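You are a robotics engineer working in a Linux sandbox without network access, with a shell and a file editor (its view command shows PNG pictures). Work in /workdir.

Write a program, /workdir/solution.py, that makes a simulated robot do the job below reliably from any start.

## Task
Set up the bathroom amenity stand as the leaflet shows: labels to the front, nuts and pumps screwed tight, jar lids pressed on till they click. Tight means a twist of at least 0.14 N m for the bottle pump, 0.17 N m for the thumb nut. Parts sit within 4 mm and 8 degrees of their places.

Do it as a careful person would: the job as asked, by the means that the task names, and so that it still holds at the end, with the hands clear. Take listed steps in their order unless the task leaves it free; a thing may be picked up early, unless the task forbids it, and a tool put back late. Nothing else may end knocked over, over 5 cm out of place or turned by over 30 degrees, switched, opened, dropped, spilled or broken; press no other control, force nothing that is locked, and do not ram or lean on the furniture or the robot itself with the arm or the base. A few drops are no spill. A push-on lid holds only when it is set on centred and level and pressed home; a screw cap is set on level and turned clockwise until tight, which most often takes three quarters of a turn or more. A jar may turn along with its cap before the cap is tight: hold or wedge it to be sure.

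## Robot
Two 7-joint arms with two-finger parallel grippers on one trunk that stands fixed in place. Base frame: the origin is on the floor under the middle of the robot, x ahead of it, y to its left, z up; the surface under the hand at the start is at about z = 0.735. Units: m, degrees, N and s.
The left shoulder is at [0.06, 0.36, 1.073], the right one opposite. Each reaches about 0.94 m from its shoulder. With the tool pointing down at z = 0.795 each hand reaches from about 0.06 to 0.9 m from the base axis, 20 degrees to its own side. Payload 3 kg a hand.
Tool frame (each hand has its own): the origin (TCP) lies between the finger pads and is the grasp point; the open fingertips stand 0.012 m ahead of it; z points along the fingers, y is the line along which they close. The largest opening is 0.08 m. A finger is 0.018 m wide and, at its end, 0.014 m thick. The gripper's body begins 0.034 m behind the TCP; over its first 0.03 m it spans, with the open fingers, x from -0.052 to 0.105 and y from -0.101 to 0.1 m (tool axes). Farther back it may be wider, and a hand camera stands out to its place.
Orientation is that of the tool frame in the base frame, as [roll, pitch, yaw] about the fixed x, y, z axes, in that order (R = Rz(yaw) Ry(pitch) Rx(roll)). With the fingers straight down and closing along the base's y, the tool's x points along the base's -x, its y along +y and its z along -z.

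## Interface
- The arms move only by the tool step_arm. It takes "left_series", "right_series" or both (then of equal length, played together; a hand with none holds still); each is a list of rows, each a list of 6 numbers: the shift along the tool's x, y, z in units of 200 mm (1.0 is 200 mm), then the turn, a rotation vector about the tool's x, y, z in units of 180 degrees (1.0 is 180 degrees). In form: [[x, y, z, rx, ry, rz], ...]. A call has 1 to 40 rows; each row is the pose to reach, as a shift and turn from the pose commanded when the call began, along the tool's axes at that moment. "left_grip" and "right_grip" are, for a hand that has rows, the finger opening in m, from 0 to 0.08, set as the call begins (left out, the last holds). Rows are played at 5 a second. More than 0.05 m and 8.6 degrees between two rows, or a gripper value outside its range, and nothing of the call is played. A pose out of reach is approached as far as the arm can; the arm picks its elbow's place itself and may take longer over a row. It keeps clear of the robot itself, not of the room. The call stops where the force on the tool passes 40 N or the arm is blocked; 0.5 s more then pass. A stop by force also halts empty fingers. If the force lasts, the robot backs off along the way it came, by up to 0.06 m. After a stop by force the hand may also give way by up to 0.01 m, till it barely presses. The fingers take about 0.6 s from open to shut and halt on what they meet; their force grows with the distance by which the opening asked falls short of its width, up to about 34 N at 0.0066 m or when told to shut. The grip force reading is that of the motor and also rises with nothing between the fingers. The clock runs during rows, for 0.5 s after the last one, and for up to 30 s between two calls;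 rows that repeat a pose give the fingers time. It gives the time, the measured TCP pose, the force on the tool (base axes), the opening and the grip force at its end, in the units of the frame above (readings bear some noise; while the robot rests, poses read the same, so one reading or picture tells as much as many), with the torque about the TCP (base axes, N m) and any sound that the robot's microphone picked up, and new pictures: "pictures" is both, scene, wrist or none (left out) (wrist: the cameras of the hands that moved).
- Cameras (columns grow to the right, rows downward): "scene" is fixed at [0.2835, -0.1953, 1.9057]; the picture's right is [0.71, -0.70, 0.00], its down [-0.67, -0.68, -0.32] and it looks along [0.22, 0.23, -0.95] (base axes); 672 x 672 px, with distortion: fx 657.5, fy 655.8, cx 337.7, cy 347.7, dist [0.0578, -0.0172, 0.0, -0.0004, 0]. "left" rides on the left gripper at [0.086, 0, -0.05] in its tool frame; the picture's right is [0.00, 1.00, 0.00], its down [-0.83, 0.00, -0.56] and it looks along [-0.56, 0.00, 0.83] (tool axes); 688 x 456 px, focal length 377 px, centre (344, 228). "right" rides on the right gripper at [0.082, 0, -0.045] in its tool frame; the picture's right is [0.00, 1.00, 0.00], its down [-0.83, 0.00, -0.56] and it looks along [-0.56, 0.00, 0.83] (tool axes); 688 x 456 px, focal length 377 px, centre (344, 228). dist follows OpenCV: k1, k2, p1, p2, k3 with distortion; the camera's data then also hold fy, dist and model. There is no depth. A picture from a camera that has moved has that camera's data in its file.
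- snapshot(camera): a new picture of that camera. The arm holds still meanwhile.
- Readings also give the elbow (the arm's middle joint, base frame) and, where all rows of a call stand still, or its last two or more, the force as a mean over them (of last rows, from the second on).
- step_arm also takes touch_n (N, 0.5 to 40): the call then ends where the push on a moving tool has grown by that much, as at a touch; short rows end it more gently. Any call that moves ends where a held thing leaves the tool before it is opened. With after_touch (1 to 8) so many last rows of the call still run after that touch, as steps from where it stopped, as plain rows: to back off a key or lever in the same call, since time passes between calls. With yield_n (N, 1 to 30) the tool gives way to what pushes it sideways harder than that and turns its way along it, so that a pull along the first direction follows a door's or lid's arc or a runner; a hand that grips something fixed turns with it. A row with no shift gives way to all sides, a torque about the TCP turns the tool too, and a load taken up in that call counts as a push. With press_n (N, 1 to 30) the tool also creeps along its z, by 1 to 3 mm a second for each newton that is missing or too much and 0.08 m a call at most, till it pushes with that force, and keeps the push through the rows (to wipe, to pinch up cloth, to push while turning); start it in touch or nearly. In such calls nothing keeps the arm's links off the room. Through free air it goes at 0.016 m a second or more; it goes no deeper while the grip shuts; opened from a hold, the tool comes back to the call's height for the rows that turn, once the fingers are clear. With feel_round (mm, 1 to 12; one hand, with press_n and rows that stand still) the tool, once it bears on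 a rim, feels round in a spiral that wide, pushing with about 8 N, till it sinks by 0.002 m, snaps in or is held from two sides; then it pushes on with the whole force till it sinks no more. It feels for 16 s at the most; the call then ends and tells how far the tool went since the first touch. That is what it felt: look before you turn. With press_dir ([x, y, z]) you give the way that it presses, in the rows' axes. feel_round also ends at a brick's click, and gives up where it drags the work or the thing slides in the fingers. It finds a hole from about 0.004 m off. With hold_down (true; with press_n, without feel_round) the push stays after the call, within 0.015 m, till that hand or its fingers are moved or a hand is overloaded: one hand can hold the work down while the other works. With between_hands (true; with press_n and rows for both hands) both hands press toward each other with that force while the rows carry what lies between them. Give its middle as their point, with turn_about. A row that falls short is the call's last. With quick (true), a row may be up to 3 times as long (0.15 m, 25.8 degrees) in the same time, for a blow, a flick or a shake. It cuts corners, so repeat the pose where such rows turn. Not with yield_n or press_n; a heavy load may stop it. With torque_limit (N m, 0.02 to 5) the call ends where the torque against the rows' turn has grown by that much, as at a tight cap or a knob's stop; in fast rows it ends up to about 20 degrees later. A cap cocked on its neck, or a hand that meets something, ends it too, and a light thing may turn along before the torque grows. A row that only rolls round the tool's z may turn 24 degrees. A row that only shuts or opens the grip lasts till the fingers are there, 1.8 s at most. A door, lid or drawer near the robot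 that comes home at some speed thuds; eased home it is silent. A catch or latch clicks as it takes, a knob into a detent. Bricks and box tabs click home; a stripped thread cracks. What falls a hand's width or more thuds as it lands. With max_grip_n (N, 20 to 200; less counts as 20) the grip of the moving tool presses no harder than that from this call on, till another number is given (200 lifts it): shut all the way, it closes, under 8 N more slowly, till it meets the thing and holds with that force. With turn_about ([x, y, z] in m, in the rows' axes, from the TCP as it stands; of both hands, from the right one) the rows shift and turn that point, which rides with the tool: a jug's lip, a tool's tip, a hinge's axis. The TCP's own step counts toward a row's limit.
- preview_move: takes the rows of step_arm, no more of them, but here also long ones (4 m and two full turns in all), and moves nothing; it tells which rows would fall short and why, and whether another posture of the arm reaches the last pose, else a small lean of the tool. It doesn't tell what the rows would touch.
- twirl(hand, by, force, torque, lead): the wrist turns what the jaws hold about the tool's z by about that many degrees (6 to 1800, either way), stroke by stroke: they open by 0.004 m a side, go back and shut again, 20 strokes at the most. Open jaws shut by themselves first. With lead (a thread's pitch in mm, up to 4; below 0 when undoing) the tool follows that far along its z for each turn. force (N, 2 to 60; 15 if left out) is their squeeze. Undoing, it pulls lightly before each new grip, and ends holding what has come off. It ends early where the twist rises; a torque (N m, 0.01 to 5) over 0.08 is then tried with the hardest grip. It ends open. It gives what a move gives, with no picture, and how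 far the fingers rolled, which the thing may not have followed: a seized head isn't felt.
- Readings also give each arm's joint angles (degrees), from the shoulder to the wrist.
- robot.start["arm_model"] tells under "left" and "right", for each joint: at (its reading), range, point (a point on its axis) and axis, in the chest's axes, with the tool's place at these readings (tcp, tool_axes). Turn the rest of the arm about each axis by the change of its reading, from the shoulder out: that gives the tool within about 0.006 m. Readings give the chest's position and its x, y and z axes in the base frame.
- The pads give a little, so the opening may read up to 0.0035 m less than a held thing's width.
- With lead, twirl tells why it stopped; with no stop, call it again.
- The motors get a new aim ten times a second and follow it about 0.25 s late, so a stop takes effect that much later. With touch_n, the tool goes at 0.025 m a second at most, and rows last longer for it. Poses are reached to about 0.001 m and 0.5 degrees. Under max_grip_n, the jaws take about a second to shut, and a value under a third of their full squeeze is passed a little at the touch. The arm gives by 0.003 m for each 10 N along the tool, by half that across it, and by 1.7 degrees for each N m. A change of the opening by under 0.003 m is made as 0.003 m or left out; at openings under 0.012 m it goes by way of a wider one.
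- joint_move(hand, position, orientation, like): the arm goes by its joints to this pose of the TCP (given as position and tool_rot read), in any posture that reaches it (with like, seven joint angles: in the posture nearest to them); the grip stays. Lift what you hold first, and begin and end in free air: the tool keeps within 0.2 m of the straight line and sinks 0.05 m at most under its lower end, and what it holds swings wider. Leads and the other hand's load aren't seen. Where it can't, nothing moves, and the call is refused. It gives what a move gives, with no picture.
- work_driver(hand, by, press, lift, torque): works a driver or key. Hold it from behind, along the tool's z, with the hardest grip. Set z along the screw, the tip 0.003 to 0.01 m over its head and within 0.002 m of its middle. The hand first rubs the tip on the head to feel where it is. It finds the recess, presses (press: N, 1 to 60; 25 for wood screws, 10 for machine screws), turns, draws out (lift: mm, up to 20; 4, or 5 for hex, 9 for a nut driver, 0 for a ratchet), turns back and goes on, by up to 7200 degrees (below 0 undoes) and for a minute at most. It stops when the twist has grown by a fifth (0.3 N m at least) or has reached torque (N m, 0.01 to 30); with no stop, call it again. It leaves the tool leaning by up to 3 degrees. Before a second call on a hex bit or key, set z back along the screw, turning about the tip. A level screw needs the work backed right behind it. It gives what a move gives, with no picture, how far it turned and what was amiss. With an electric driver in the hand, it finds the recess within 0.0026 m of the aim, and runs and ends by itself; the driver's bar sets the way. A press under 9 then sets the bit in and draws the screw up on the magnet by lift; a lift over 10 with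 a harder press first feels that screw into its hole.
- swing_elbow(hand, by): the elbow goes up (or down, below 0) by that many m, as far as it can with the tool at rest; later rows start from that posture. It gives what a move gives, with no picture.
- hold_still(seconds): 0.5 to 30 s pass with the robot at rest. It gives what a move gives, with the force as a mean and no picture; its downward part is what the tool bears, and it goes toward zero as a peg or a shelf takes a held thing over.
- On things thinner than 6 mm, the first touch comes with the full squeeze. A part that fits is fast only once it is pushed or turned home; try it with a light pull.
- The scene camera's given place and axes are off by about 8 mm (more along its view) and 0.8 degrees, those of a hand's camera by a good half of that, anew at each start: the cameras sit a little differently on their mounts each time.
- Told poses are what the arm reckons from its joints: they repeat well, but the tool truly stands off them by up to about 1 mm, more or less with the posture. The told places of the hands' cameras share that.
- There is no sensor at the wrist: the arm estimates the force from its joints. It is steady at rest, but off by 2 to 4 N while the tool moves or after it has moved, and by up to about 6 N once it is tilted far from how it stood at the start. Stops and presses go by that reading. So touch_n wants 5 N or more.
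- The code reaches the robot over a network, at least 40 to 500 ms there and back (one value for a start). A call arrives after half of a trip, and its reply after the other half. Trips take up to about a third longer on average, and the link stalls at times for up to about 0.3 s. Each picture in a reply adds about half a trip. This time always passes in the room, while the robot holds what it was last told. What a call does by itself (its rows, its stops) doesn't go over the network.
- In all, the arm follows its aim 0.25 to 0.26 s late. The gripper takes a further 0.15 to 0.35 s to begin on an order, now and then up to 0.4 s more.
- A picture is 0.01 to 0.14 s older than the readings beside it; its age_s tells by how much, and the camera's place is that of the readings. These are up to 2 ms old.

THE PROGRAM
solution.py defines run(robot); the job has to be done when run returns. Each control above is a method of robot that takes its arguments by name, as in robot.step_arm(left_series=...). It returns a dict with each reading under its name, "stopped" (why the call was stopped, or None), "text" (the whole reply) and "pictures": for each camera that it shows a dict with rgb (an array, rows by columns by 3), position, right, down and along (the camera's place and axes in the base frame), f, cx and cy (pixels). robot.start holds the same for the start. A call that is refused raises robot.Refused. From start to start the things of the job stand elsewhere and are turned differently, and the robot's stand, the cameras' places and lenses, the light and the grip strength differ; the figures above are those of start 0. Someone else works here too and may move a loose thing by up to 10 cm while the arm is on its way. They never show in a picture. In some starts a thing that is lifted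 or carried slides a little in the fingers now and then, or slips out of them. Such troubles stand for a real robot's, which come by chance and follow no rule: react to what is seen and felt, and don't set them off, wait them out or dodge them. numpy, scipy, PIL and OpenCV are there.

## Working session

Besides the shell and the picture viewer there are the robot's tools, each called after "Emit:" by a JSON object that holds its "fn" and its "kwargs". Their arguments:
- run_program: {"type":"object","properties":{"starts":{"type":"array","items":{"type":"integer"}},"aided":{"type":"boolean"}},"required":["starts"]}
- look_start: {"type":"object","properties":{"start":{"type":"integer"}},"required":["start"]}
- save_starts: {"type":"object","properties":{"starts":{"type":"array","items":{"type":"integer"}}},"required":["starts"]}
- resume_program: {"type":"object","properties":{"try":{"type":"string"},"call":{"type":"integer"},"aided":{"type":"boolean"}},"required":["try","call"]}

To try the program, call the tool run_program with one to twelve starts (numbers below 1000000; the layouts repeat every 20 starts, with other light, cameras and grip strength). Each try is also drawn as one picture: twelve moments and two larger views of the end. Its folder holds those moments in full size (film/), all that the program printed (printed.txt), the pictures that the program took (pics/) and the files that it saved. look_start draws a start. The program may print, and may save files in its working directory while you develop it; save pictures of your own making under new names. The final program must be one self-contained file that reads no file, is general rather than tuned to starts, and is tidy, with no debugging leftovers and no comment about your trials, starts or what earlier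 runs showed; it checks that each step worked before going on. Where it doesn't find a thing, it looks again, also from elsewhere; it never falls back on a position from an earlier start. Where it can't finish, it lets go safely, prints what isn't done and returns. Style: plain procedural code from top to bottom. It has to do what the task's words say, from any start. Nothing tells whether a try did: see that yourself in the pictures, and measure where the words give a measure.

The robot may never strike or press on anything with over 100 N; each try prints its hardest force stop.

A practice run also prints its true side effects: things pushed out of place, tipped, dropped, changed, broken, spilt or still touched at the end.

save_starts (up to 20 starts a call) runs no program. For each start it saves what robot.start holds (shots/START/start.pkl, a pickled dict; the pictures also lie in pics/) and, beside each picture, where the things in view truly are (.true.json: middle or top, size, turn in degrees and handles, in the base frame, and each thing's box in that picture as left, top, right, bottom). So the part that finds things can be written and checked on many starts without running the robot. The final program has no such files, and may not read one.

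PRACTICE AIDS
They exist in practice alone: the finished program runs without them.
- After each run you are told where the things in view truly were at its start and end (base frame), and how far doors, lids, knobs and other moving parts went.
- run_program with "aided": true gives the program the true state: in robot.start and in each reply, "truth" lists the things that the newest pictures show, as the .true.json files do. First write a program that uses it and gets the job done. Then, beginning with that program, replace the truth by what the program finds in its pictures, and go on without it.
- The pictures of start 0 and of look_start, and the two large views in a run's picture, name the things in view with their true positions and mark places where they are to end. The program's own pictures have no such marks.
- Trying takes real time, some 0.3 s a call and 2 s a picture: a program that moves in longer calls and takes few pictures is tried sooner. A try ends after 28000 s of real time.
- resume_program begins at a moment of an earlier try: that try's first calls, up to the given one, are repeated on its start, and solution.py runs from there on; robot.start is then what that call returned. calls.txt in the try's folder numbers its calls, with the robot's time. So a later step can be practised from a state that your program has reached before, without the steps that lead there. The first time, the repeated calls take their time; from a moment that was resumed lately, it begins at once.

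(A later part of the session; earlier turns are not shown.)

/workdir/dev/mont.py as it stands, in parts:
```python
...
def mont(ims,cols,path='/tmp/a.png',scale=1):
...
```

View /workdir/runs/017_start205/film.png

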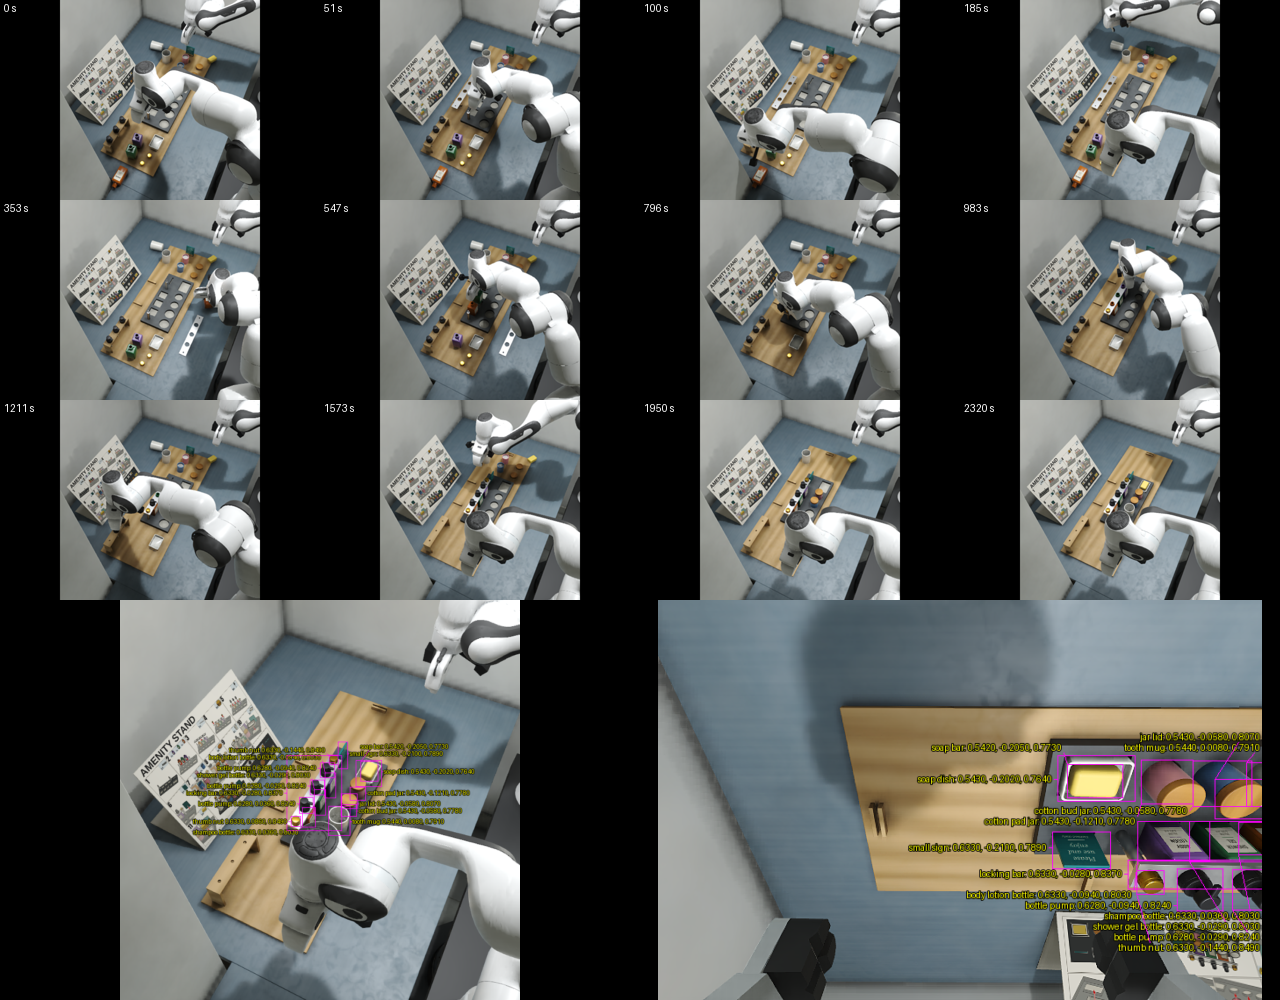

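```bash
cd /workdir; ls runs/017_start204 runs/017_start204/pics; cat runs/017_start204/printed.txt; cat src/c_camera.py
```

```text
runs/017_start204:
calls.txt
film
film.png
pics
printed.txt
solution.py

runs/017_start204/pics:
000_left.json
000_left.png
000_right.json
000_right.png
000_scene.json
000_scene.png
003_left.json
003_left.png
007_left.json
007_left.png
012_left.json
012_left.png
014_left.json
014_left.png
018_left.json
018_left.png
022_left.json
022_left.png
Stopped: the stand's pockets can't be measured
Not done: shampoo bottle, shower gel bottle, body lotion bottle, locking bar, left thumb nut, right thumb nut, shampoo pump, shower gel pump, body lotion pump, sign, blue jar, pink jar, blue jar's lid, pink jar's lid, right mug, left mug, soap dish, soap
# ---------------------------------------------------------------- cameras


def take_view(hand):
    """The picture of the last reply, with what is needed to measure in it."""
    picture = link["reply"]["pictures"][hand]
    axes = Rotation.from_matrix(np.c_[picture["right"], picture["down"], picture["along"]]).as_matrix()
    view = dict(hand=hand, told=frame(axes, 1000 * np.array(picture["position"])),
                tool=told_pose(hand), width=opening(hand), focal=picture["f"],
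                centre=np.array([picture["cx"], picture["cy"]]) - 0.5)
    view["load"] = (arms[hand]["holds"], arms[hand]["grip"])
    view["rgb"] = cv2.GaussianBlur(np.asarray(picture["rgb"], np.float32), (0, 0), 0.7)
    log_view(view, picture)  # DEV
    return view


def camera_pose(view):
    arm = arms[view["hand"]]
    return inv(arm["stand"]) @ view["told"] @ arm["mount"]


def pixels(view, points):
    """Where points that are given in the camera's frame show in the picture."""
    return view["centre"] + view["focal"] * points[..., :2] / np.maximum(points[..., 2:], 5.0)


def in_picture(view, spots):
    return (np.abs(spots - view["centre"]) < view["centre"] - 5).all(-1)


def sample(image, spots):
    flat = spots.reshape(-1, spots.shape[-2], 2).astype(np.float32)
    values = cv2.remap(image, flat, None, cv2.INTER_LINEAR, borderMode=cv2.BORDER_REPLICATE)
    return values.reshape(spots.shape[:-1] + image.shape[2:])


def profiles(image, spots, normals, reach):
    """The colours across an edge, half a pixel apart, and their offsets from each spot."""
    offsets = np.arange(-reach - 1, reach + 1.01, 0.5)
    line = spots[:, None] + offsets[:, None] * normals[:, None]
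    along = (normals[:, ::-1] * [1, -1])[:, None]
    return offsets[1:-1], sum(sample(image, line + k * along) for k in (-1, 0, 1)) / 3


def slopes(profile):
    return profile[:, 2:] - profile[:, :-2]


def peaks(offsets, response):
    """Offset and height of the highest point of each row."""
    top, rows = np.clip(response.argmax(1), 1, len(offsets) - 2), np.arange(len(response))
    before, height, after = (response[rows, top + k] for k in (-1, 0, 1))
    fine = 0.5 * (before - after) / np.minimum(before - 2 * height + after, -1e-9)
    return offsets[top] + 0.5 * np.clip(fine, -1, 1), height


def hidden(points, eye, blocks):
    """Tells for each point whether a block stands between it and the eye."""
    inverse, half, corner = blocks
    size = (half - 0.15 * corner[:, None] * [1, 1, 0])[:, None]
    start = moved(inverse, points + 2.5 * unit(eye - points))
    way = moved(inverse, eye[None]) - start
    way[np.abs(way) < 1e-9] = 1e-9
    low, high = (-size - start) / way, (size - start) / way
    enter, leave = np.minimum(low, high).max(-1), np.maximum(low, high).min(-1)
    return (np.maximum(enter, 0) < np.minimum(leave, 1)).any(0)


def screens(view, name=None):
    """What can hide the named thing in the view, as a bundle that begins with the tops."""
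    tool, half = inv(arms[view["hand"]]["stand"]) @ view["tool"], view["width"] / 2
    blocks = [block(-depth, depth, side * (half - 0.5), side * (half + thick), z0, z1, place=tool)
              for side in (1, -1) for depth, thick, z0, z1 in ((10, 15, -10, 13.5), (14, 27, -40, -10))]
    held, grip = view["load"]
    if held not in (None, name):
        blocks += blocks_of(held, tool @ inv(grip))
    return bundle(TOPS + FIXTURES + WALLS[:1] + blocks + part_blocks([name, held]))


def above_tops(blocks):
    return [part[len(TOPS):] for part in blocks]


def viewpoints(target, distance):
    """Tool poses from which the hand's camera looks at the target."""
    turns = np.array([pose(yaw=yaw, pitch=lean) @ DOWN
                      for yaw in range(0, 360, 20) for lean in (0, 20, -18, -34)])
    return shifted(turns, target - turns[:, :3, :3] @ (LENS + distance * LENS_AXIS))


def look(hand, target, distance, earlier=(), name=None, toward=np.zeros(3)):
    """Takes a picture of the target, or the named thing there, from another side than before.

    toward is a way in which the camera should face.
    """
    tools = np.vstack([viewpoints(target, distance), viewpoints(target, distance + 70)])
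    eyes, here = moved(tools, LENS[None])[:, 0], tool_pose(hand)
    cost = 0.5 * strain(hand, tools) + np.repeat([0, 0.8], len(tools) // 2) \
        + np.abs(posture(hand, tools)["roll"] - roll_of(hand)) / 200 + norm(tools[:, :3, 3] - here[:3, 3]) / 500
    cost -= 8 * unit(target - eyes) @ toward
    for view in earlier:
        apart = angle(eyes - target, camera_pose(view)[:3, 3] - target)
        cost += 4 * np.maximum(1 - apart / 55, 0) ** 2
    blocks, body = obstacles(hand, more=[block(-400, 500, -700, 700, -100, 115)]), hand_points(80)
    if name:
        screen = bundle(FIXTURES + WALLS[:1] + part_blocks([name]))
        probes = target + np.mgrid[-1:2, -1:2, 0:2].reshape(3, -1).T * [15, 15, 10]
        cost += [4 * hidden(probes, eye, screen).mean() for eye in eyes]
    for index in np.argsort(cost):
        if np.isfinite(cost[index]) and gaps(hand, tools[index], body, blocks).min() > 15 \
                and route(hand, tools[index], 80):
            travel(hand, tools[index], 80, picture=True)
            return take_view(hand)
    raise RuntimeError(f"the {hand} hand can't look there")


# ---------------------------------------------------------------- finding the stand


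def spot_stand(view):
    """Rough pose of the stand in the base frame, from the pattern of its light pockets."""
    grey = np.log(cv2.GaussianBlur(view["rgb"].mean(2), (0, 0), 1.5) + 10)
    probes = np.array([[(x + i * (a + 5), y + j * (b + 5), SLAB)
                        for i, j in ((0, 0), (1, 0), (-1, 0), (0, 1), (0, -1))]
                       for x, y, a, b, _ in POCKETS]).reshape(-1, 3)
    origins = np.mgrid[400:850:4.0, -350:350:4.0, 735:736].reshape(3, -1).T
    best = (-np.inf, None)
    for yaw in range(-20, 21, 2):
        spots = pixels(view, moved(inv(view["told"]), origins[:, None] + moved(pose(yaw=yaw), probes)))
        light = sample(grey, spots).reshape(len(origins), -1, 5)
        contrast = np.clip(light[..., :1] - light[..., 1:], -0.6, 0.6).mean((1, 2))
        contrast *= in_picture(view, spots).mean(1)
        if contrast.max() > best[0]:
            best = (contrast.max(), pose(*origins[contrast.argmax()], yaw))
    log("stand contrast", best[0], as_step(best[1]))  # DEV
    return best[1] if best[0] > 0.3 else None


def stand_edges(view, reach):
    """Edges of the slab and its empty pockets: their points, and where and how they run in the view."""
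    camera = camera_pose(view)
    eye, found = camera[:3, 3], []
    density = int(np.clip((240 / (eye[2] - SLAB)) ** 2, 1, 6))
    feet = [thing["pose"][:3, 3] for name, thing in things.items()
            if thing["pose"] is not None and name != view["load"][0]]
    empty = [pocket for pocket in POCKETS if all(norm(foot - [*pocket[:2], FLOOR]) > 25 for foot in feet)]
    for x, y, a, b, corner in empty + [SLAB_OUTLINE]:
        if corner:
            rim = ring(SLAB, a, count=32)
            outward = unit(rim * [1, 1, 0])
        else:
            steps = np.linspace(-0.85, 0.85, density * (8 if a < 50 else 20))
            sides = [(sign, t) for sign in (1, -1) for t in steps]
            square = np.array(sides + [side[::-1] for side in sides])
            rim = np.c_[square * [a, b], np.full(len(square), SLAB)]
            outward = np.c_[np.trunc(square), np.zeros(len(square))]
        rim = rim + [x, y, 0]
        far = dot(eye - rim, outward) < 0
        if a < 50:
            rim[far, 2] = FLOOR
            opposite = np.where(far, SLAB, FLOOR)
            crossing = rim + (eye - rim) * ((opposite - rim[:, 2]) / (eye[2] - rim[:, 2]))[:, None]
            usable = distances(bundle([block(x - a, x + a, y - b, y + b, 0, 60, corner)]), crossing)[0] < -0.3
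        else:
            usable = far
        found.append(np.c_[rim, outward, np.full(len(rim), -1 if a < 50 else 1)][usable])
    found = np.vstack(found)
    points, outward, sign = found[:, :3], found[:, 3:6], found[:, 6:]
    spots, ahead, beyond = (pixels(view, moved(inv(camera), points + 0.1 * way))
                            for way in (0, np.cross(UP, outward), outward))
    normals = unit(ahead - spots)[:, ::-1] * [1, -1]
    normals *= np.sign(dot(beyond - spots, normals))[:, None]
    offsets, colours = profiles(view["rgb"], spots, normals, reach)
    offset, height = peaks(offsets, slopes(colours).mean(2) * sign)
    good = (height > 4) & in_picture(view, spots) & ~hidden(points, eye, above_tops(screens(view)))
    return points[good], (spots + offset[:, None] * normals)[good], normals[good]


def calibrate(hand, views, reaches):
    """Fits the stand's pose and the camera's seat on this hand; tells the typical miss in pixels."""
    arm = arms[hand]
    for reach in reaches:
        edges, stand = [stand_edges(view, reach) for view in views], arm["stand"]

        def misses(change):
            place, mount = stand @ nudge(change[:6]), nudge(change[6:])
            return np.concatenate([
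                dot(pixels(view, moved(inv(view["told"] @ mount) @ place, points)) - spots, normals)
                for view, (points, spots, normals) in zip(views, edges)])

        def doubts(change):
            level = (stand @ nudge(change[:6]))[:2, 2]
            return np.r_[change[6:] / [5, 5, 8, 0.4, 0.4, 0.4], 400 * level, 30 * change[2]]

        best = np.r_[np.zeros(6), as_step(arm["mount"])]
        for scale in (reach, reach / 3, reach / 5):
            weight = 1 / np.hypot(misses(best), scale)
            best = least_squares(lambda change: np.r_[weight * misses(change), doubts(change)], best,
                                 method="lm").x
        arm["stand"], arm["mount"] = stand @ nudge(best[:6]), nudge(best[6:])
    log("calibrated", hand, as_step(arm["stand"]), as_step(arm["mount"]), np.median(np.abs(misses(best))))  # DEV
    return np.median(np.abs(misses(best)))


def balance_white(hand, views):
    """Sets the gains under which the pockets' floors have their known shade."""
    floors, shades = np.array([(x, y, (FLOOR + SLAB) / 2) for x, y, *_ in POCKETS]), []
    for view in views:
        camera = camera_pose(view)
        spots = pixels(view, moved(inv(camera), floors))
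        shown = in_picture(view, spots) & ~hidden(floors, camera[:3, 3], above_tops(screens(view)))
        shades.append(sample(view["rgb"], spots)[shown])
    shades = np.vstack(shades)
    lit = shades[shades.sum(1) > np.median(shades.sum(1))]
    arms[hand]["gain"] = (np.array([176, 175, 161]) / np.median(lit, 0)).astype(np.float32)
    log("gain", arms[hand]["gain"])  # DEV


def find_stand():
    """Finds the stand from above."""
    for hand, x, y in (("left", 450, 50), ("right", 450, -50), ("left", 380, 150), ("right", 380, -150)):
        home, goal = tool_pose(hand), pose(x, y, 1110) @ DOWN
        follow(hand, between(home, goal) + [goal] * 2, picture=True)
        stand = spot_stand(take_view(hand))
        if stand is not None:
            arms[hand].update(stand=stand, resting=False)
            arms[other(hand)]["stand"] = stand
            return hand
        follow(hand, between(goal, home))
    raise RuntimeError("the stand isn't to be seen")


def measure_stand(hand):
    """Calibrates this hand's camera on the stand's pockets, seen from all sides; gives the views."""
    side, views = 1 if hand == "left" else -1, []
    for x, y in ((0, 110), (0, 10), (-20, 120), (20, 60), (0, -30)):
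        views.append(look(hand, np.array([x, y * side, SLAB]), 260, views))
    if calibrate(hand, views, (20, 16, 12, 8, 5, 3, 2, 2)) > 0.4:
        raise RuntimeError("the stand's pockets can't be measured")
    balance_white(hand, views)
    return views


def feel_height(hand, views):
    """Touches the bare middle of the stand and corrects the calibration by what is felt."""
    above = pose(0, 90 if hand == "left" else -10, SLAB + 32) @ DOWN
    travel(hand, shifted(above, 70 * UP), 0)
    follow(hand, between(tool_pose(hand), above, 20) + [above] * 2)
    if follow(hand, between(above, shifted(above, -36 * UP), 1.3), touch_n=6):
        rise = tool_pose(hand)[2, 3] - SLAB - 14
        log("height", rise)  # DEV
        if abs(rise) > 0.7:
            arms[hand]["stand"] = shifted(arms[hand]["stand"], rise * UP)
            calibrate(hand, views, (12, 6, 3, 2))
    follow(hand, between(tool_pose(hand), shifted(above, 70 * UP), 20))


def find_leaflet(views):
    """Shrinks the room that is kept free for the leaflet to where its light margin shows."""
    edge = [(y, 0, 0, -1) for y in range(-200, 201, 40)] \
        + [(213 * side, z, side, 0) for side in (1, -1) for z in (15, 30, 45, 60)]
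    probes = np.array([(0, y + step * right, z + step * up) for y, z, right, up in edge for step in (-4, 6)])
    origins = np.mgrid[200:330:4.0, -200:200:5.0, 0:1].reshape(3, -1).T
    best = (0.3, None)
    for yaw in range(-14, 15, 2):
        total, count = 0.0, 6.0
        for view in views:
            points = origins[:, None] + moved(pose(yaw=yaw, pitch=30), probes)
            spots = pixels(view, moved(inv(camera_pose(view)), points))
            light, shown = np.log(sample(view["rgb"][..., 0], spots) + 10), in_picture(view, spots)[:, ::2]
            total += dot(np.clip(light[:, ::2] - light[:, 1::2], -0.6, 0.6), shown)
            count += shown.sum(1)
        if (total / count).max() > best[0]:
            best = ((total / count).max(), pose(*origins[(total / count).argmax()], yaw, 30))
    log("leaflet", best[0], None if best[1] is None else as_step(best[1]))  # DEV
    if best[1] is not None:
        WALLS[3] = block(-4, 150, -220, 220, -100, 310, place=best[1])
```

```bash
cd /workdir; cat dev/off.py; cat src/h_main.py; cat runs/017_start204/calls.txt
```

```text
import sys,pickle,cv2,json,glob,numpy as np,importlib.util,os
os.chdir('/tmp')
sys.path[:0]=['/workdir/dev']
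from mont import mont
def code(*parts):
    src=''.join(open(f).read() for p in parts for f in sorted(glob.glob(f'/workdir/src/{p}*.py')))+open('/workdir/src/z_dev.py').read()
    f=f'/tmp/sol{os.getpid()}.py'; open(f,'w').write(src); spec=importlib.util.spec_from_file_location('sol',f); m=importlib.util.module_from_spec(spec); spec.loader.exec_module(m); return m
def load(S,run):
    d=pickle.load(open(f'/workdir/runs/{run}/views.pkl','rb')); S.arms.clear(); S.arms.update(d['arms']); S.things.clear(); S.things.update(d['things'])
    return [Lazy(v) for v in d['views']]
class Lazy(dict):
    def __missing__(v,k):
        if k=='load': return (None,None)
        if k=='raw': return cv2.imdecode(v['png'],1)
        if k=='rgb':
            v['rgb']=cv2.GaussianBlur(v['raw'].astype(np.float32),(0,0),0.7); return v['rgb']
        raise KeyError(k)
NAMES={'tooth mug':'mug','cotton bud jar':'jar_b','cotton pad jar':'jar_p','soap dish':'dish','shampoo bottle':'bottle_o','shower gel bottle':'bottle_g','body lotion bottle':'bottle_p','thumb nut':'nut','soap bar':'soap','small sign':'sign','locking bar':'bar','bottle pump':'pump','jar lid':'lid'}
MID=dict(mug=39,jar=26,dish=12,bottle=51,nut=8.5,soap=13,sign=37,bar=4,pump=-18,lid=8.75)
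def truth(s):
    T={}
    for f in sorted(glob.glob(f'/workdir/shots/{s%20}/pics/*.true.json')):
        for o in json.load(open(f))['things']:
            if o['name'] in NAMES: T[(o['name'],tuple(o['centre']))]=o
    bar=[k[1] for k in T if k[0]=='locking bar']; pm=[k[1] for k in T if k[0]=='small sign']
    o0=np.r_[np.array(bar[0][:2])-[.155,0] if bar else np.array(pm[0][:2])-[.035,-.405],.735]
    L=[(NAMES[k[0]],(np.array(k[1])-o0)*1e3+([5,0,0] if 'pump' in k[0] else 0),o['yaw']+90,o['tilt']) for k,o in T.items() if k[0]!='jar lid']
    return L+[('lid',np.array([-60,y,17.75]),0,0) for y in(-245,-320)]
# ---------------------------------------------------------------- the job


def offset_from_goal(name):
    """How far the part is from its place: sideways, in height and in degrees."""
    thing = things[name]
    kind, way = thing["kind"], (thing["pose"] - thing["goal"])[:3, 3]
    turn = angle(thing["pose"][:3, 2], UP)
    if kind != "pump" and len(KINDS[kind]["yaws"]) < 3:
        turn = min(norm(as_step(inv(thing["goal"] @ pose(yaw=yaw)) @ thing["pose"])[3:])
                   for yaw in KINDS[kind]["yaws"])
    return norm(way[:2]), way[2], turn


def carry(name, park=False):
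    """Brings the part into its place or a step nearer to it; gives the picture taken on leaving it."""
    move = plan_move(name, park)
    things[name].update(fastened=0, moves=things[name]["moves"] + (not move["final"] and not park))
    pick(name, move)
    link["heard"] = ""
    return put(name, move)


def advance(name, views):
    """Looks at the part and takes the next step with it; gives the pictures taken on leaving it."""
    thing = things[name]
    if thing["base"] and not things[thing["base"]]["done"]:
        return []
    locate(name, views)
    kind, (aside, above, turn) = thing["kind"], offset_from_goal(name)
    log("offset", name, aside, above, turn)  # DEV
    seated = thing["fastened"] and above < 2.5 if kind in CAPS else abs(above) < 3.3
    if seated and turn < 6.5 and aside < (3.3 if kind == "soap" else 8):
        thing["done"] = True
        return []
    if kind in CAPS and aside < 8 and turn < 12 and above < SEATS[kind][0] + 4:
        if thing["fastened"] < 2 or above < max(SEATS[kind][0] - 2, 2.5):
            view = press(name) if kind == "lid" else tighten(name)
            thing.update(fastened=thing["fastened"] + 1, fell=False)
            return [view]
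    return [carry(name)]


def clear_bar(name, views):
    """Takes the bar off its supports, where the bottles would soon be in the hand's way."""
    locate(name, views)
    return [carry(name, park=True)] if things[name]["pose"][0, 3] > -125 else []


def persist(step, name):
    """Repeats a step with a part till it has no more to do, with new tries after mishaps."""
    views = []
    while things[name]["steps"] < 16:
        things[name]["steps"] += 1
        try:
            link["aim"] = None
            views = step(name, views)
            if not views:
                return
        except link["mishaps"] as trouble:
            log("TROUBLE", name, trouble, type(trouble) is RuntimeError or _traceback.format_exc())  # DEV
            print(f"Trouble with the {name}: {trouble}")
            link["trouble"], things[name]["fell"], views = trouble, True, []
            recover()
    raise RuntimeError(f"the {name} can't be brought into its place ({link['trouble']})")


def inspect():
    """Looks the stand over and takes back the tick from loose parts that are no longer as they were left."""
    views = []
    for y in (110, -110, 0):
        aim = np.array([-25, y, 50.0])
        views.append(look(hand_for(aim), aim, 280, views[-1:]))
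    for name, thing in things.items():
        if thing["pose"] is None: continue  # DEV
        chosen = best_views(views, middle_of(thing["kind"], thing["pose"]), name)
        log("inspect", name, [np.round(agreement(name, thing["pose"], view), 2).tolist() for view in chosen])  # DEV
        if thing["kind"] in ("sign", "jar", "lid", "mug", "dish", "soap") and chosen:
            thing["done"] = support(name, fit_pose(name, thing["pose"], chosen, (3, 2), [1] * 6), chosen) > 0.3


def undone():
    return [name for name in things if not things[name]["done"]]


def run(robot):
    wake(robot)
    try:
        survey()
        persist(clear_bar, "locking bar")
        for last_look in (True, False):
            while undone():
                log("=====", undone()[0], link["reply"]["time_s"]); save_state(undone()[0])  # DEV
                persist(advance, undone()[0])
            if last_look:
                inspect()
    except link["mishaps"] as trouble:
        print("Stopped:", trouble)
    for hand in arms:
        try:
            if not arms[hand]["resting"]:
                rest(hand)
        except link["mishaps"] as trouble:
            print("Not back at rest:", trouble)
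    print("Not done: " + ", ".join(undone()) if undone() else "The stand is set up.")
1 2.0 s step_arm
2 4.0 s step_arm
3 6.4 s step_arm
4 9.4 s step_arm
5 10.7 s joint_move
6 11.7 s step_arm
7 15.6 s step_arm
8 16.8 s joint_move
9 17.8 s step_arm
10 20.1 s step_arm
11 21.1 s step_arm
12 25.8 s step_arm
13 26.8 s joint_move
14 27.8 s step_arm
15 29.8 s step_arm
16 30.9 s joint_move
17 31.9 s step_arm
18 37.8 s step_arm
19 40.8 s step_arm
20 41.9 s joint_move
21 42.9 s step_arm
```

```bash
cd /workdir/dev; cat > t_204.py <<'E'
from off import *
ims=[cv2.imread(f) for f in sorted(glob.glob('/workdir/runs/017_start204/pics/0[0-2][0-9]_left.png'))][1:]
mont(ims,3,0.8)
print(open('/workdir/runs/017_start204/pics/007_left.json').read())
E
OMP_NUM_THREADS=1 python3 t_204.py; cat ../src/f_parts.py; cat ../src/b_arm.py
```

```text
# ---------------------------------------------------------------- keeping track of the parts

TABLE = ((-380, -610), (400, 600))
SIDE_AIMS = ((-120, 260), (-130, 420), (150, 440), (150, 280), (30, 350))
MIDDLE_AIMS = ((170, 90), (0, 80), (-200, 90), (-270, 330))


def around(point):
    """The region to which a thing at this point may have been moved."""
    return point[:2] - 140, point[:2] + 140


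def hand_for(point):
    """The hand to look at this point with: the one that is at work, unless it is too far off."""
    def effort(hand):
        way = moved(arms[hand]["stand"], point[None])[0] - arms[hand]["shoulder"]
        return max(norm(way[:2]), 760) + 0.2 * abs(way[1]) + 70 * arms[hand]["resting"]

    return min(arms, key=effort)


def sweep(hand, aims, toward=np.zeros(3)):
    """Pictures of these points, mirrored to the hand's own half of the table."""
    side, views = 1 if hand == "left" else -1, []
    for x, y in aims:
        views.append(look(hand, np.array([x, y * side, 30.0]), 300, views, toward=toward))
    return views


def take_stock(views, without=None):
    """Searches the views for the loose parts that are missing or no longer where they were."""
    loose = [name for name in things if not things[name]["done"] and name != without]
    loose.sort(key=lambda name: (things[name]["pose"] is None, things[name]["colour"] in ("white", "metal")))
    for name in loose:
        thing = things[name]
        near, hints = TABLE, HOLDERS.get(thing["kind"], [])
        if thing["pose"] is not None:
            middle = middle_of(thing["kind"], thing["pose"])
            chosen = best_views(views, middle, name)
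            if len(chosen) < 2 or support(name, thing["pose"], chosen) > 0.5:
                continue
            near, hints = around(middle), [thing["pose"]]
        mark, place = search(name, views, near, hints)
        if thing["pose"] is None or mark < 0.55 or norm(middle_of(thing["kind"], place) - middle) > 3:  # DEV
            log("stock", name, mark, None if place is None else as_step(place))  # DEV
        if mark > 0.55:
            thing["pose"] = place


def survey():
    """Calibrates both hands on the stand and finds the parts."""
    for name, kind, colour, goal, base in PARTS:
        things[name] = dict(kind=kind, colour=colour, goal=pose(*goal), base=base, pose=None, moves=0,
                            steps=0, fell=False, fastened=0, doubted=np.full(3, np.inf), done=False)
    first, views, backdrops = find_stand(), [], []
    for hand in (first, other(first)):
        seen = measure_stand(hand)
        feel_height(hand, seen)
        aim = np.array([240, 110 if hand == "left" else -110, 0])
        backdrops.append(look(hand, aim, 340, toward=np.array([0.6, 0, -0.8])))
        views += seen + sweep(hand, SIDE_AIMS)
    find_leaflet(backdrops)
    take_stock(views + backdrops)
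    for kind in ("nut", "pump", "lid", "mug"):
        twins = [thing for thing in things.values() if thing["kind"] == kind and thing["pose"] is not None]
        places = sorted((thing["pose"] for thing in twins), key=lambda place: place[1, 3])
        for thing, place in zip(sorted(twins, key=lambda twin: twin["goal"][1, 3]), places):
            thing["pose"] = place


def locate(name, views=()):
    """Measures the part's pose anew from close by; if it isn't there, searches the whole table."""
    thing, kind, views, doubtful = things[name], things[name]["kind"], list(views), None
    for _ in range(4):
        if thing["pose"] is None:
            thing["steps"] += 2
            toward = 0.5 * pose(yaw=100 * thing["steps"])[:3, 0]
            take_stock(sum((sweep(hand, SIDE_AIMS + MIDDLE_AIMS, toward) for hand in arms), []))
        if thing["pose"] is None:
            thing["pose"] = doubtful
        if thing["pose"] is None:
            break
        aim = middle_of(kind, thing["pose"])
        hand = views[0]["hand"] if views else hand_for(aim)
        for count in (2, 3, 4, 5):
            while len(views) < count:
                views.append(look(hand, aim, 240, views, name))
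            mark, place = search(name, views, around(aim), [thing["pose"]])
            place, sure = turned_right(name, place, views) if mark > 0.45 else (None, False)
            if (sure and mark > 0.65) or (count > 2 and mark < 0.65):
                break
        log("located", name, mark, sure, len(views), None if place is None else as_step(place), "views", [view["id"] for view in views])  # DEV
        if thing["fell"] and mark < 0.65 and not sure and doubtful is None:
            doubtful, place = place, None
        thing["pose"] = place
        if place is not None and norm(middle_of(kind, place) - aim) < 45:
            take_stock(views, name)
            if distances(bundle(TOPS[2:]), place[None, :3, 3] * [1, 1, 0]).min() < 0:
                follow_stand(views)
            return
        views = []
    raise RuntimeError("it isn't to be seen")


def landmarks(view, reach):
    """Like stand_edges, with the outlines of the parts that sit snugly in the stand."""
    found = [stand_edges(view, reach)]
    for name, thing in things.items():
        if thing["done"] and thing["kind"] in ("bottle", "bar", "jar", "lid", "mug", "dish"):
            match = edge_matches(view, thing["kind"], thing["goal"], screens(view, name), reach)
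            if match:
                spots = pixels(view, match["local"]) + match["offset"][:, None] * match["normals"]
                points, clear = moved(thing["goal"], match["points"]), np.flatnonzero(match["height"] > 4)[::3]
                found.append((points[clear], spots[clear], match["normals"][clear]))
    return [np.vstack(column) for column in zip(*found)]


def stand_as_seen(view):
    """The stand's pose in this view, which shows the small errors of the arm in this posture."""
    seen, stand, sigma = np.eye(4), arms[view["hand"]]["stand"], np.array([1.5, 1.5, 0.7, 0.1, 0.1, 0.2])
    for reach in (9, 5, 3):
        told = stand @ inv(seen) @ inv(stand) @ view["told"]
        points, spots, normals = landmarks(dict(view, told=told), reach)
        if len(points) < 30:
            return np.eye(4)

        def misses(change):
            local = moved(inv(camera_pose(view)) @ nudge(change), points)
            return dot(pixels(view, local) - spots, normals)

        change = as_step(seen)
        for scale in (reach, reach / 3, reach / 6):
            weight = 1 / np.hypot(misses(change), scale) / np.sqrt(max(1, len(points) / 60))
            change = least_squares(lambda step: np.r_[weight * misses(step), step / sigma], change,
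                                   method="lm").x
        seen = nudge(change)
    log("stand seen", as_step(seen), len(points), np.median(np.abs(misses(change))))  # DEV
    return seen if np.median(np.abs(misses(change))) < 1.3 else np.eye(4)


def follow_stand(views):
    """Moves the frame along with the stand, which may have been nudged."""
    drift = np.median([as_step(stand_as_seen(view)) for view in views], 0)[[0, 1, 5]]
    x, y, yaw = np.sign(drift) * np.maximum(np.abs(drift) - [0.5, 0.5, 0.1], 0)
    for arm in arms.values():
        arm["stand"] = arm["stand"] @ pose(x, y, 0, yaw)
    for thing in things.values():
        if thing["pose"] is not None and not thing["done"]:
            thing["pose"] = inv(pose(x, y, 0, yaw)) @ thing["pose"]


def fit_in_hand(view):
    """Corrects the grip by what the hand's camera shows of the held thing; tells if it has slid."""
    arm = arms[view["hand"]]
    name, tool = arm["holds"], inv(arm["stand"]) @ view["tool"]
    believed = tool @ inv(arm["grip"])
    place = fit_pose(name, believed, [view], (5, 4, 3, 2), (0.5, 0.3, 0.3, 0.5, 0.7, 1), tool)
    steady = best = agreement(name, place, view)[0]
    if steady < 0.75:
        for sag in (0, 3, 6, 10, 15):
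            for tip in (0, 5, -5, 11, -11, 20, -20, 32, -32):
                start = shifted(tool @ pose(pitch=tip) @ inv(arm["grip"]), -sag * way_out(tool))
                trial = fit_pose(name, start, [view], (8, 5, 3, 2), (3, 0.3, 3, 1, 6, 2), tool)
                mark, share = agreement(name, trial, view)
                mark = mark * min(1, 4 * share) - 0.002 * (sag + abs(tip))
                if mark > max(best, steady + 0.12):
                    best, place = mark, trial
    change = as_step(inv(tool) @ place @ arm["grip"])
    log("in hand", name, steady, best, change, "view", view["id"])  # DEV
    arm["grip"] = inv(place) @ tool
    return norm(change[:3]) > 2.5 or norm(change[3:]) > 2.5


# ---------------------------------------------------------------- the arms

ROLL_RANGE = {"left": (-209, 119), "right": (-119, 209)}
LENS, LENS_AXIS = np.array([86.0, 0.0, -50.0]), np.array([-0.563, 0.0, 0.826])
FINGER = shell([block(-9, 9, 0, 14, -7, 12.5), block(-10.5, 10.5, 1, 17, -22, -7),
                block(-13, 13, 1, 26, -34, -22)], 4.7)
PALM = shell([block(-20, 20, -103, 103, -110, -34, 6), block(-53, -28, -18, 18, -82, -44),
              block(-14, 14, -14, 14, -14, 14, place=pose(96, 0, -65, pitch=-34)),
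              block(-35, 35, -5, 5, -5, 5, place=pose(55, 0, -83, pitch=-24))], 9)
CUFF = shell([block(-45, 45, -45, 97, -160, -106, 25), block(-6, 6, -105, -45, -135, -106)], 14)
BALL_RADII = np.array([58, 58, 66, 62, 58, 55, 55, 70])


def hand_points(width):
    """Points on the hand in the tool's frame, and how far each has to keep from things."""
    finger = FINGER + [0, width / 2, 0]
    points = np.vstack([finger, finger * [1, -1, 1], PALM, CUFF])
    return points, np.repeat([0.7, 2.0, 5.0], [2 * len(FINGER), len(PALM), len(CUFF)])


def shoulder_of(hand):
    return moved(inv(arms[hand]["stand"]), arms[hand]["shoulder"][None])[0]


def posture(hand, tools):
    """How the arm would stand at these tool poses, with its elbow up."""
    shoulder, along, point = shoulder_of(hand), tools[..., :3, 2], tools[..., :3, 3]

    def across(vector, axis):
        return vector - dot(vector, axis)[..., None] * axis

    outward = unit((point - shoulder) * [1, 1, 0])
    offset = unit(across(outward, along))
    for _ in range(5):
        wrist = point - 207 * along - 88 * offset
        span, line = norm(wrist - shoulder), unit(wrist - shoulder)
        bend = np.arccos(np.clip((393 ** 2 + span ** 2 - 327 ** 2) / (2 * 393 * span), -1, 1)) + 0.211
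        forearm = line * np.cos(bend)[..., None] - unit(across(UP, line)) * np.sin(bend)[..., None]
        offset = unit(across(forearm + 0.25 * outward, along))
    back = -tools[..., :3, 0]
    spin = np.degrees(np.arctan2(dot(np.cross(back, offset), along), dot(back, offset)))
    middle, side, level = np.mean(ROLL_RANGE[hand]), np.cross(offset, along), unit(np.cross(UP, forearm))
    return dict(wrist=wrist, forearm=forearm, side=side, span=span,
                wring=np.degrees(np.arctan2(dot(np.cross(side, level), forearm), dot(side, level))),
                roll=(spin - middle + 180) % 360 - 180 + middle,
                fold=np.degrees(np.arctan2(dot(forearm, offset), dot(forearm, along))),
                twist=angle(offset, across(outward, along)))


def lean_cost(lean):
    return lean / 25 + (lean / 60) ** 2


def strain(hand, tools):
    """Cost of holding the tool at these poses; infinite where the arm can't."""
    arm = posture(hand, tools)
    lean = angle(tools[..., :3, 2], -UP)
    spare = np.minimum(arm["roll"] - ROLL_RANGE[hand][0], ROLL_RANGE[hand][1] - arm["roll"])
    able = (arm["span"] < 713) & (arm["span"] > 270) & (spare > 10 + 0.15 * lean) \
        & (arm["fold"] > 0.3 * lean - 3) & (arm["twist"] < 70)
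    cost = lean_cost(lean) + np.maximum(arm["span"] - 690, 0) / 25 + np.maximum(45 - spare, 0) / 25 \
        + np.maximum(20 - arm["fold"], 0) / 20
    return np.where(able, cost, np.inf)


def blocks_of(name, place):
    return [(place @ own, half, corner) for own, half, corner in KINDS[things[name]["kind"]]["blocks"]]


def part_blocks(without=()):
    """The blocks of all parts whose places are known."""
    return [piece for name, thing in things.items() if thing["pose"] is not None and name not in without
            for piece in blocks_of(name, thing["pose"])]


def obstacles(hand, without=(), more=()):
    """Everything that this hand could run into, as a bundle that begins with the tops."""
    idle = moved(inv(arms[hand]["stand"]), rest_point(other(hand))[None])[0]
    idle_arm = block(-450, 60, -110, 135, -15, 500, place=pose(*idle))
    return bundle(TOPS + FIXTURES + WALLS + part_blocks(without) + [idle_arm] + list(more))


def arm_balls(hand, tools):
    """Middles of the balls that cover the wrist and the forearm at these tool poses."""
    arm, point, axis = posture(hand, tools), tools[..., :3, 3], tools[..., :3, 2]
    wrist, side, forearm = arm["wrist"], arm["side"], arm["forearm"]
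    return np.stack([point - 185 * axis, point - 245 * axis, wrist, wrist + 45 * side, wrist + 80 * side,
                     wrist + 72 * side - 80 * forearm, wrist + 55 * side - 160 * forearm,
                     wrist - 250 * forearm], -2)


def gaps(hand, tool, body, blocks):
    """Spare room between each block and the arm, whose hand and load are given as body."""
    points, needs = moved(tool, body[0]), body[1]
    middle = points.mean(0)
    clear = distances(blocks, np.vstack([arm_balls(hand, tool), middle])) \
        - np.r_[BALL_RADII, norm(points - middle).max()]
    near = clear[:, -1] < 25
    clear[near, -1] = (distances([part[near] for part in blocks], points) - needs).min(1)
    return clear.min(1)


def other(hand):
    return "left" if hand == "right" else "right"


def rest_point(hand):
    """Where an idle hand waits, in the base frame."""
    return arms[hand]["shoulder"] + [370, 0, -10]


def reading(hand, name):
    return link["reply"][f"{hand}_{name}"]


def told_pose(hand):
    axes = Rotation.from_euler("xyz", reading(hand, "tool_rot"), degrees=True).as_matrix()
    return frame(axes, 1000 * np.array(reading(hand, "position")))


def tool_pose(hand):
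    return inv(arms[hand]["stand"]) @ told_pose(hand)


def opening(hand):
    return 1000 * reading(hand, "gripper_width")


def roll_of(hand):
    return reading(hand, "joint angles")[6] * (1 if hand == "left" else -1)


def play(hand, steps, width=None, **options):
    """Plays steps (shift and rotation vector in the tool's axes) and tells why they stopped."""
    options[f"{hand}_series"] = (np.array(steps, float) / [200, 200, 200, 180, 180, 180]).tolist()
    if width is not None:
        options[f"{hand}_grip"] = float(np.clip(width, 0, 80)) / 1000
    link["reply"] = link["robot"].step_arm(**options)
    link["heard"] += link["reply"]["text"].partition("heard:")[2].partition("\n")[0]
    log_call(hand, steps, width, options)  # DEV
    return link["reply"]["stopped"]


def follow(hand, path, width=None, picture=False, **options):
    """Moves through these poses, in as many calls as it takes; tells why it stopped."""
    for _ in range(len(path) // 12 + 4):
        if not path:
            return None
        start = tool_pose(hand)
        path = between(start, path[0], 48, 8.4) + path[1:]
        steps = [as_step(inv(start) @ place) for place in path[:40]]
        count = next((i for i, step in enumerate(steps) if norm(step[3:]) > 150), len(steps))
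        path = path[count:]
        if picture and not path:
            options["pictures"] = "wrist"
        stopped = play(hand, steps[:count], width, **options)
        if stopped:
            return stopped
    return "the arm doesn't follow" if path else None


def roll(hand, degrees, shift=(0, 0, 0), rate=23.5, **options):
    """Turns the tool about its own axis, clockwise as seen from behind, and shifts it along its axes."""
    count = max(1, int(np.ceil(abs(degrees) / rate)))
    return play(hand, np.arange(1, count + 1)[:, None] / count * np.r_[shift, 0, 0, degrees], **options)


def square_elbow(hand):
    """Brings an elbow that has drifted sideways back up, in small swings that leave the tool in place."""
    for _ in range(6):
        joints, arm = np.array(reading(hand, "joint angles")), posture(hand, tool_pose(hand))
        if abs(joints[2]) < 10:
            break
        sign = 1 if hand == "left" else -1
        square = np.array([joints[0] + joints[2] * np.cos(np.radians(joints[1])), joints[1], 0, joints[3],
                           sign * arm["wring"], joints[5], sign * arm["roll"]])
        like = joints + (square - joints) * min(1, 20 / abs(joints[2]))
        link["reply"] = link["robot"].joint_move(hand=hand, position=reading(hand, "position"),
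                                                 orientation=reading(hand, "tool_rot"), like=like.tolist())
        log_elbow(hand, joints, square)  # DEV
        if abs(reading(hand, "joint angles")[2] - joints[2]) < 3:
            break


def between(start, goal, shift=45.0, turn=8.0, laps=0):
    """Even steps from start to goal; laps adds whole turns about the vertical."""
    change = Rotation.from_matrix(goal[:3, :3] @ start[:3, :3].T)
    quaternion = change.as_quat(canonical=True)
    yaw = np.degrees(2 * np.arctan2(quaternion[2], quaternion[3])) + 360 * laps
    tip = (Rotation.from_rotvec(-yaw * UP, degrees=True) * change).as_rotvec(degrees=True)
    way = goal[:3, 3] - start[:3, 3]
    count = int(max(1, np.ceil(norm(way) / shift), np.ceil((abs(yaw) + norm(tip)) / turn)))
    parts = np.arange(1, count + 1)[:, None] / count
    turns = Rotation.from_rotvec(parts * yaw * UP, degrees=True) \
        * Rotation.from_rotvec(parts * tip, degrees=True)
    return list(frame(turns.as_matrix() @ start[:3, :3], start[:3, 3] + parts * way))


def swing(hand, start, goal):
    """Steps from start to goal that turn the way the last joint allows, or None."""
    for laps in (0, 1, -1):
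        path = between(start, goal, laps=laps)
        arm = posture(hand, np.array([start] + path))
        if np.abs(np.diff(arm["roll"])).max() < 90 and arm["span"][1:].max() < 716 \
                and arm["span"][1:].min() > 240 and arm["twist"][1:].max() < 80:
            return path
    return None


def load_points(hand, width):
    """Like hand_points, with the thing in the hand added."""
    points, needs = hand_points(width)
    if arms[hand]["holds"]:
        name, grip = arms[hand]["holds"], arms[hand]["grip"]
        load = moved(inv(grip), shell(KINDS[things[name]["kind"]]["blocks"], 7))
        points, needs = np.vstack([points, load]), np.r_[needs, np.full(len(load), 1.0)]
    return points, needs


def route(hand, goal, width):
    """The way to the goal in two parts: up as far as is needed and across, then down. Or None.

    The hand may draw back toward a haven to turn there. Where room is short at the outset, it may
    stay so, but may not get any shorter.
    """
    start, blocks = tool_pose(hand), obstacles(hand, [arms[hand]["holds"]])
    body = load_points(hand, width)
    least = np.minimum(gaps(hand, start, body, blocks) - 0.01, 0)
    base = max(min(start[2, 3], 170), goal[2, 3])
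    if not arms[hand]["holds"] and norm((goal - start)[:2, 3]) > 40:
        base = max(base, 150)
    levels = [base + rise for rise in (0, 25, 50, 80, 120, 170)] + [z for z in (240, 160) if z < base]
    havens = moved(inv(arms[hand]["stand"]), rest_point(hand)[None])[0], np.array([-100.0, 0.0, 0.0])
    best, best_merit = None, -np.inf
    for haven, level in itertools.product((None,) + havens, levels):
        price = 0.03 * abs(level - base) + 3 * (haven is not None)
        if best_merit > 17.3 - price:
            continue
        corners = first, last = [shifted(end, UP * max(level - end[2, 3], 0)) for end in (start, goal)]
        if haven is not None:
            pivot = first[:3, 3] + 150 * unit((haven - start[:3, 3]) * [1, 1, 0])
            corners = [first, frame(first[:3, :3], pivot), frame(last[:3, :3], pivot), last]
        legs = [swing(hand, a, b) for a, b in zip(corners, corners[1:])]
        if None in legs:
            continue
        room = np.min([gaps(hand, place, body, blocks) for place in sum(legs, [first])], 0)
        if (room > least).all() and min(room.min(), 18) - price > best_merit:
            up = between(start, first, 35) + [first] if first[2, 3] > start[2, 3] + 1 else []
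            best = sum((leg + leg[-1:] for leg in legs), up)[:-1], between(last, goal, 35) + [goal]
            best_merit = min(room.min(), 18) - price
    return best


def travel(hand, goal, width=None, picture=False):
    """Brings the tool to the goal through free air, after the other hand has made way."""
    if not arms[other(hand)]["resting"]:
        rest(other(hand))
    arms[hand]["resting"] = False
    go(hand, goal, width, picture)


def go(hand, goal, width=None, picture=False):
    way = route(hand, goal, max(opening(hand), width or 0))
    if way is None:
        raise RuntimeError(f"no free way for the {hand} hand")
    stopped = follow(hand, way[0], width)
    if not stopped:
        square_elbow(hand)
        stopped = follow(hand, way[1], picture=picture)
    miss = as_step(inv(goal) @ tool_pose(hand))
    if stopped or norm(miss[:3]) > 6 or norm(miss[3:]) > 4:
        raise RuntimeError(f"the {hand} hand didn't arrive: {stopped}")


def rest(hand):
    go(hand, inv(arms[hand]["stand"]) @ pose(*rest_point(hand)) @ DOWN)
    arms[hand]["resting"] = True


def wake(robot):
    """Takes the first readings and draws both hands back to where they wait."""
    link.update(robot=robot, reply=robot.start, heard="", rooms={}, aim=None, trouble="it doesn't stay there",
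                mishaps=(RuntimeError, ValueError, IndexError, cv2.error, robot.Refused))
    chest = 1000 * np.array(robot.start["chest position"])
    for hand in ROLL_RANGE:
        arms[hand] = dict(shoulder=chest + 1000 * np.array(robot.start["arm_model"][hand]["point"][0]),
                          stand=np.eye(4), mount=np.eye(4), holds=None, grip=None, resting=True,
                          gain=np.ones(3, np.float32), failed=[])
    for hand in ROLL_RANGE:
        start, goal = tool_pose(hand), pose(*rest_point(hand)) @ DOWN
        back = frame(start[:3, :3], [goal[0, 3], start[1, 3], goal[2, 3]])
        follow(hand, between(start, back) + between(back, goal), 80)
        square_elbow(hand)

Traceback (most recent call last):
  File "/workdir/dev/t_204.py", line 3, in <module>
    mont(ims,3,0.8)
    ~~~~^^^^^^^^^^^
  File "/workdir/dev/mont.py", line 10, in mont
    cv2.imwrite(path,M[...,::-1])
    ~~~~~~~~~~~^^^^^^^^^^^^^^^^^^
cv2.error: OpenCV(4.12.0) :-1: error: (-5:Bad argument) in function 'imwrite'
> Overload resolution failed:
>  - Expected 'filename' to be a str or path-like object
>  - Expected 'filename' to be a str or path-like object
```

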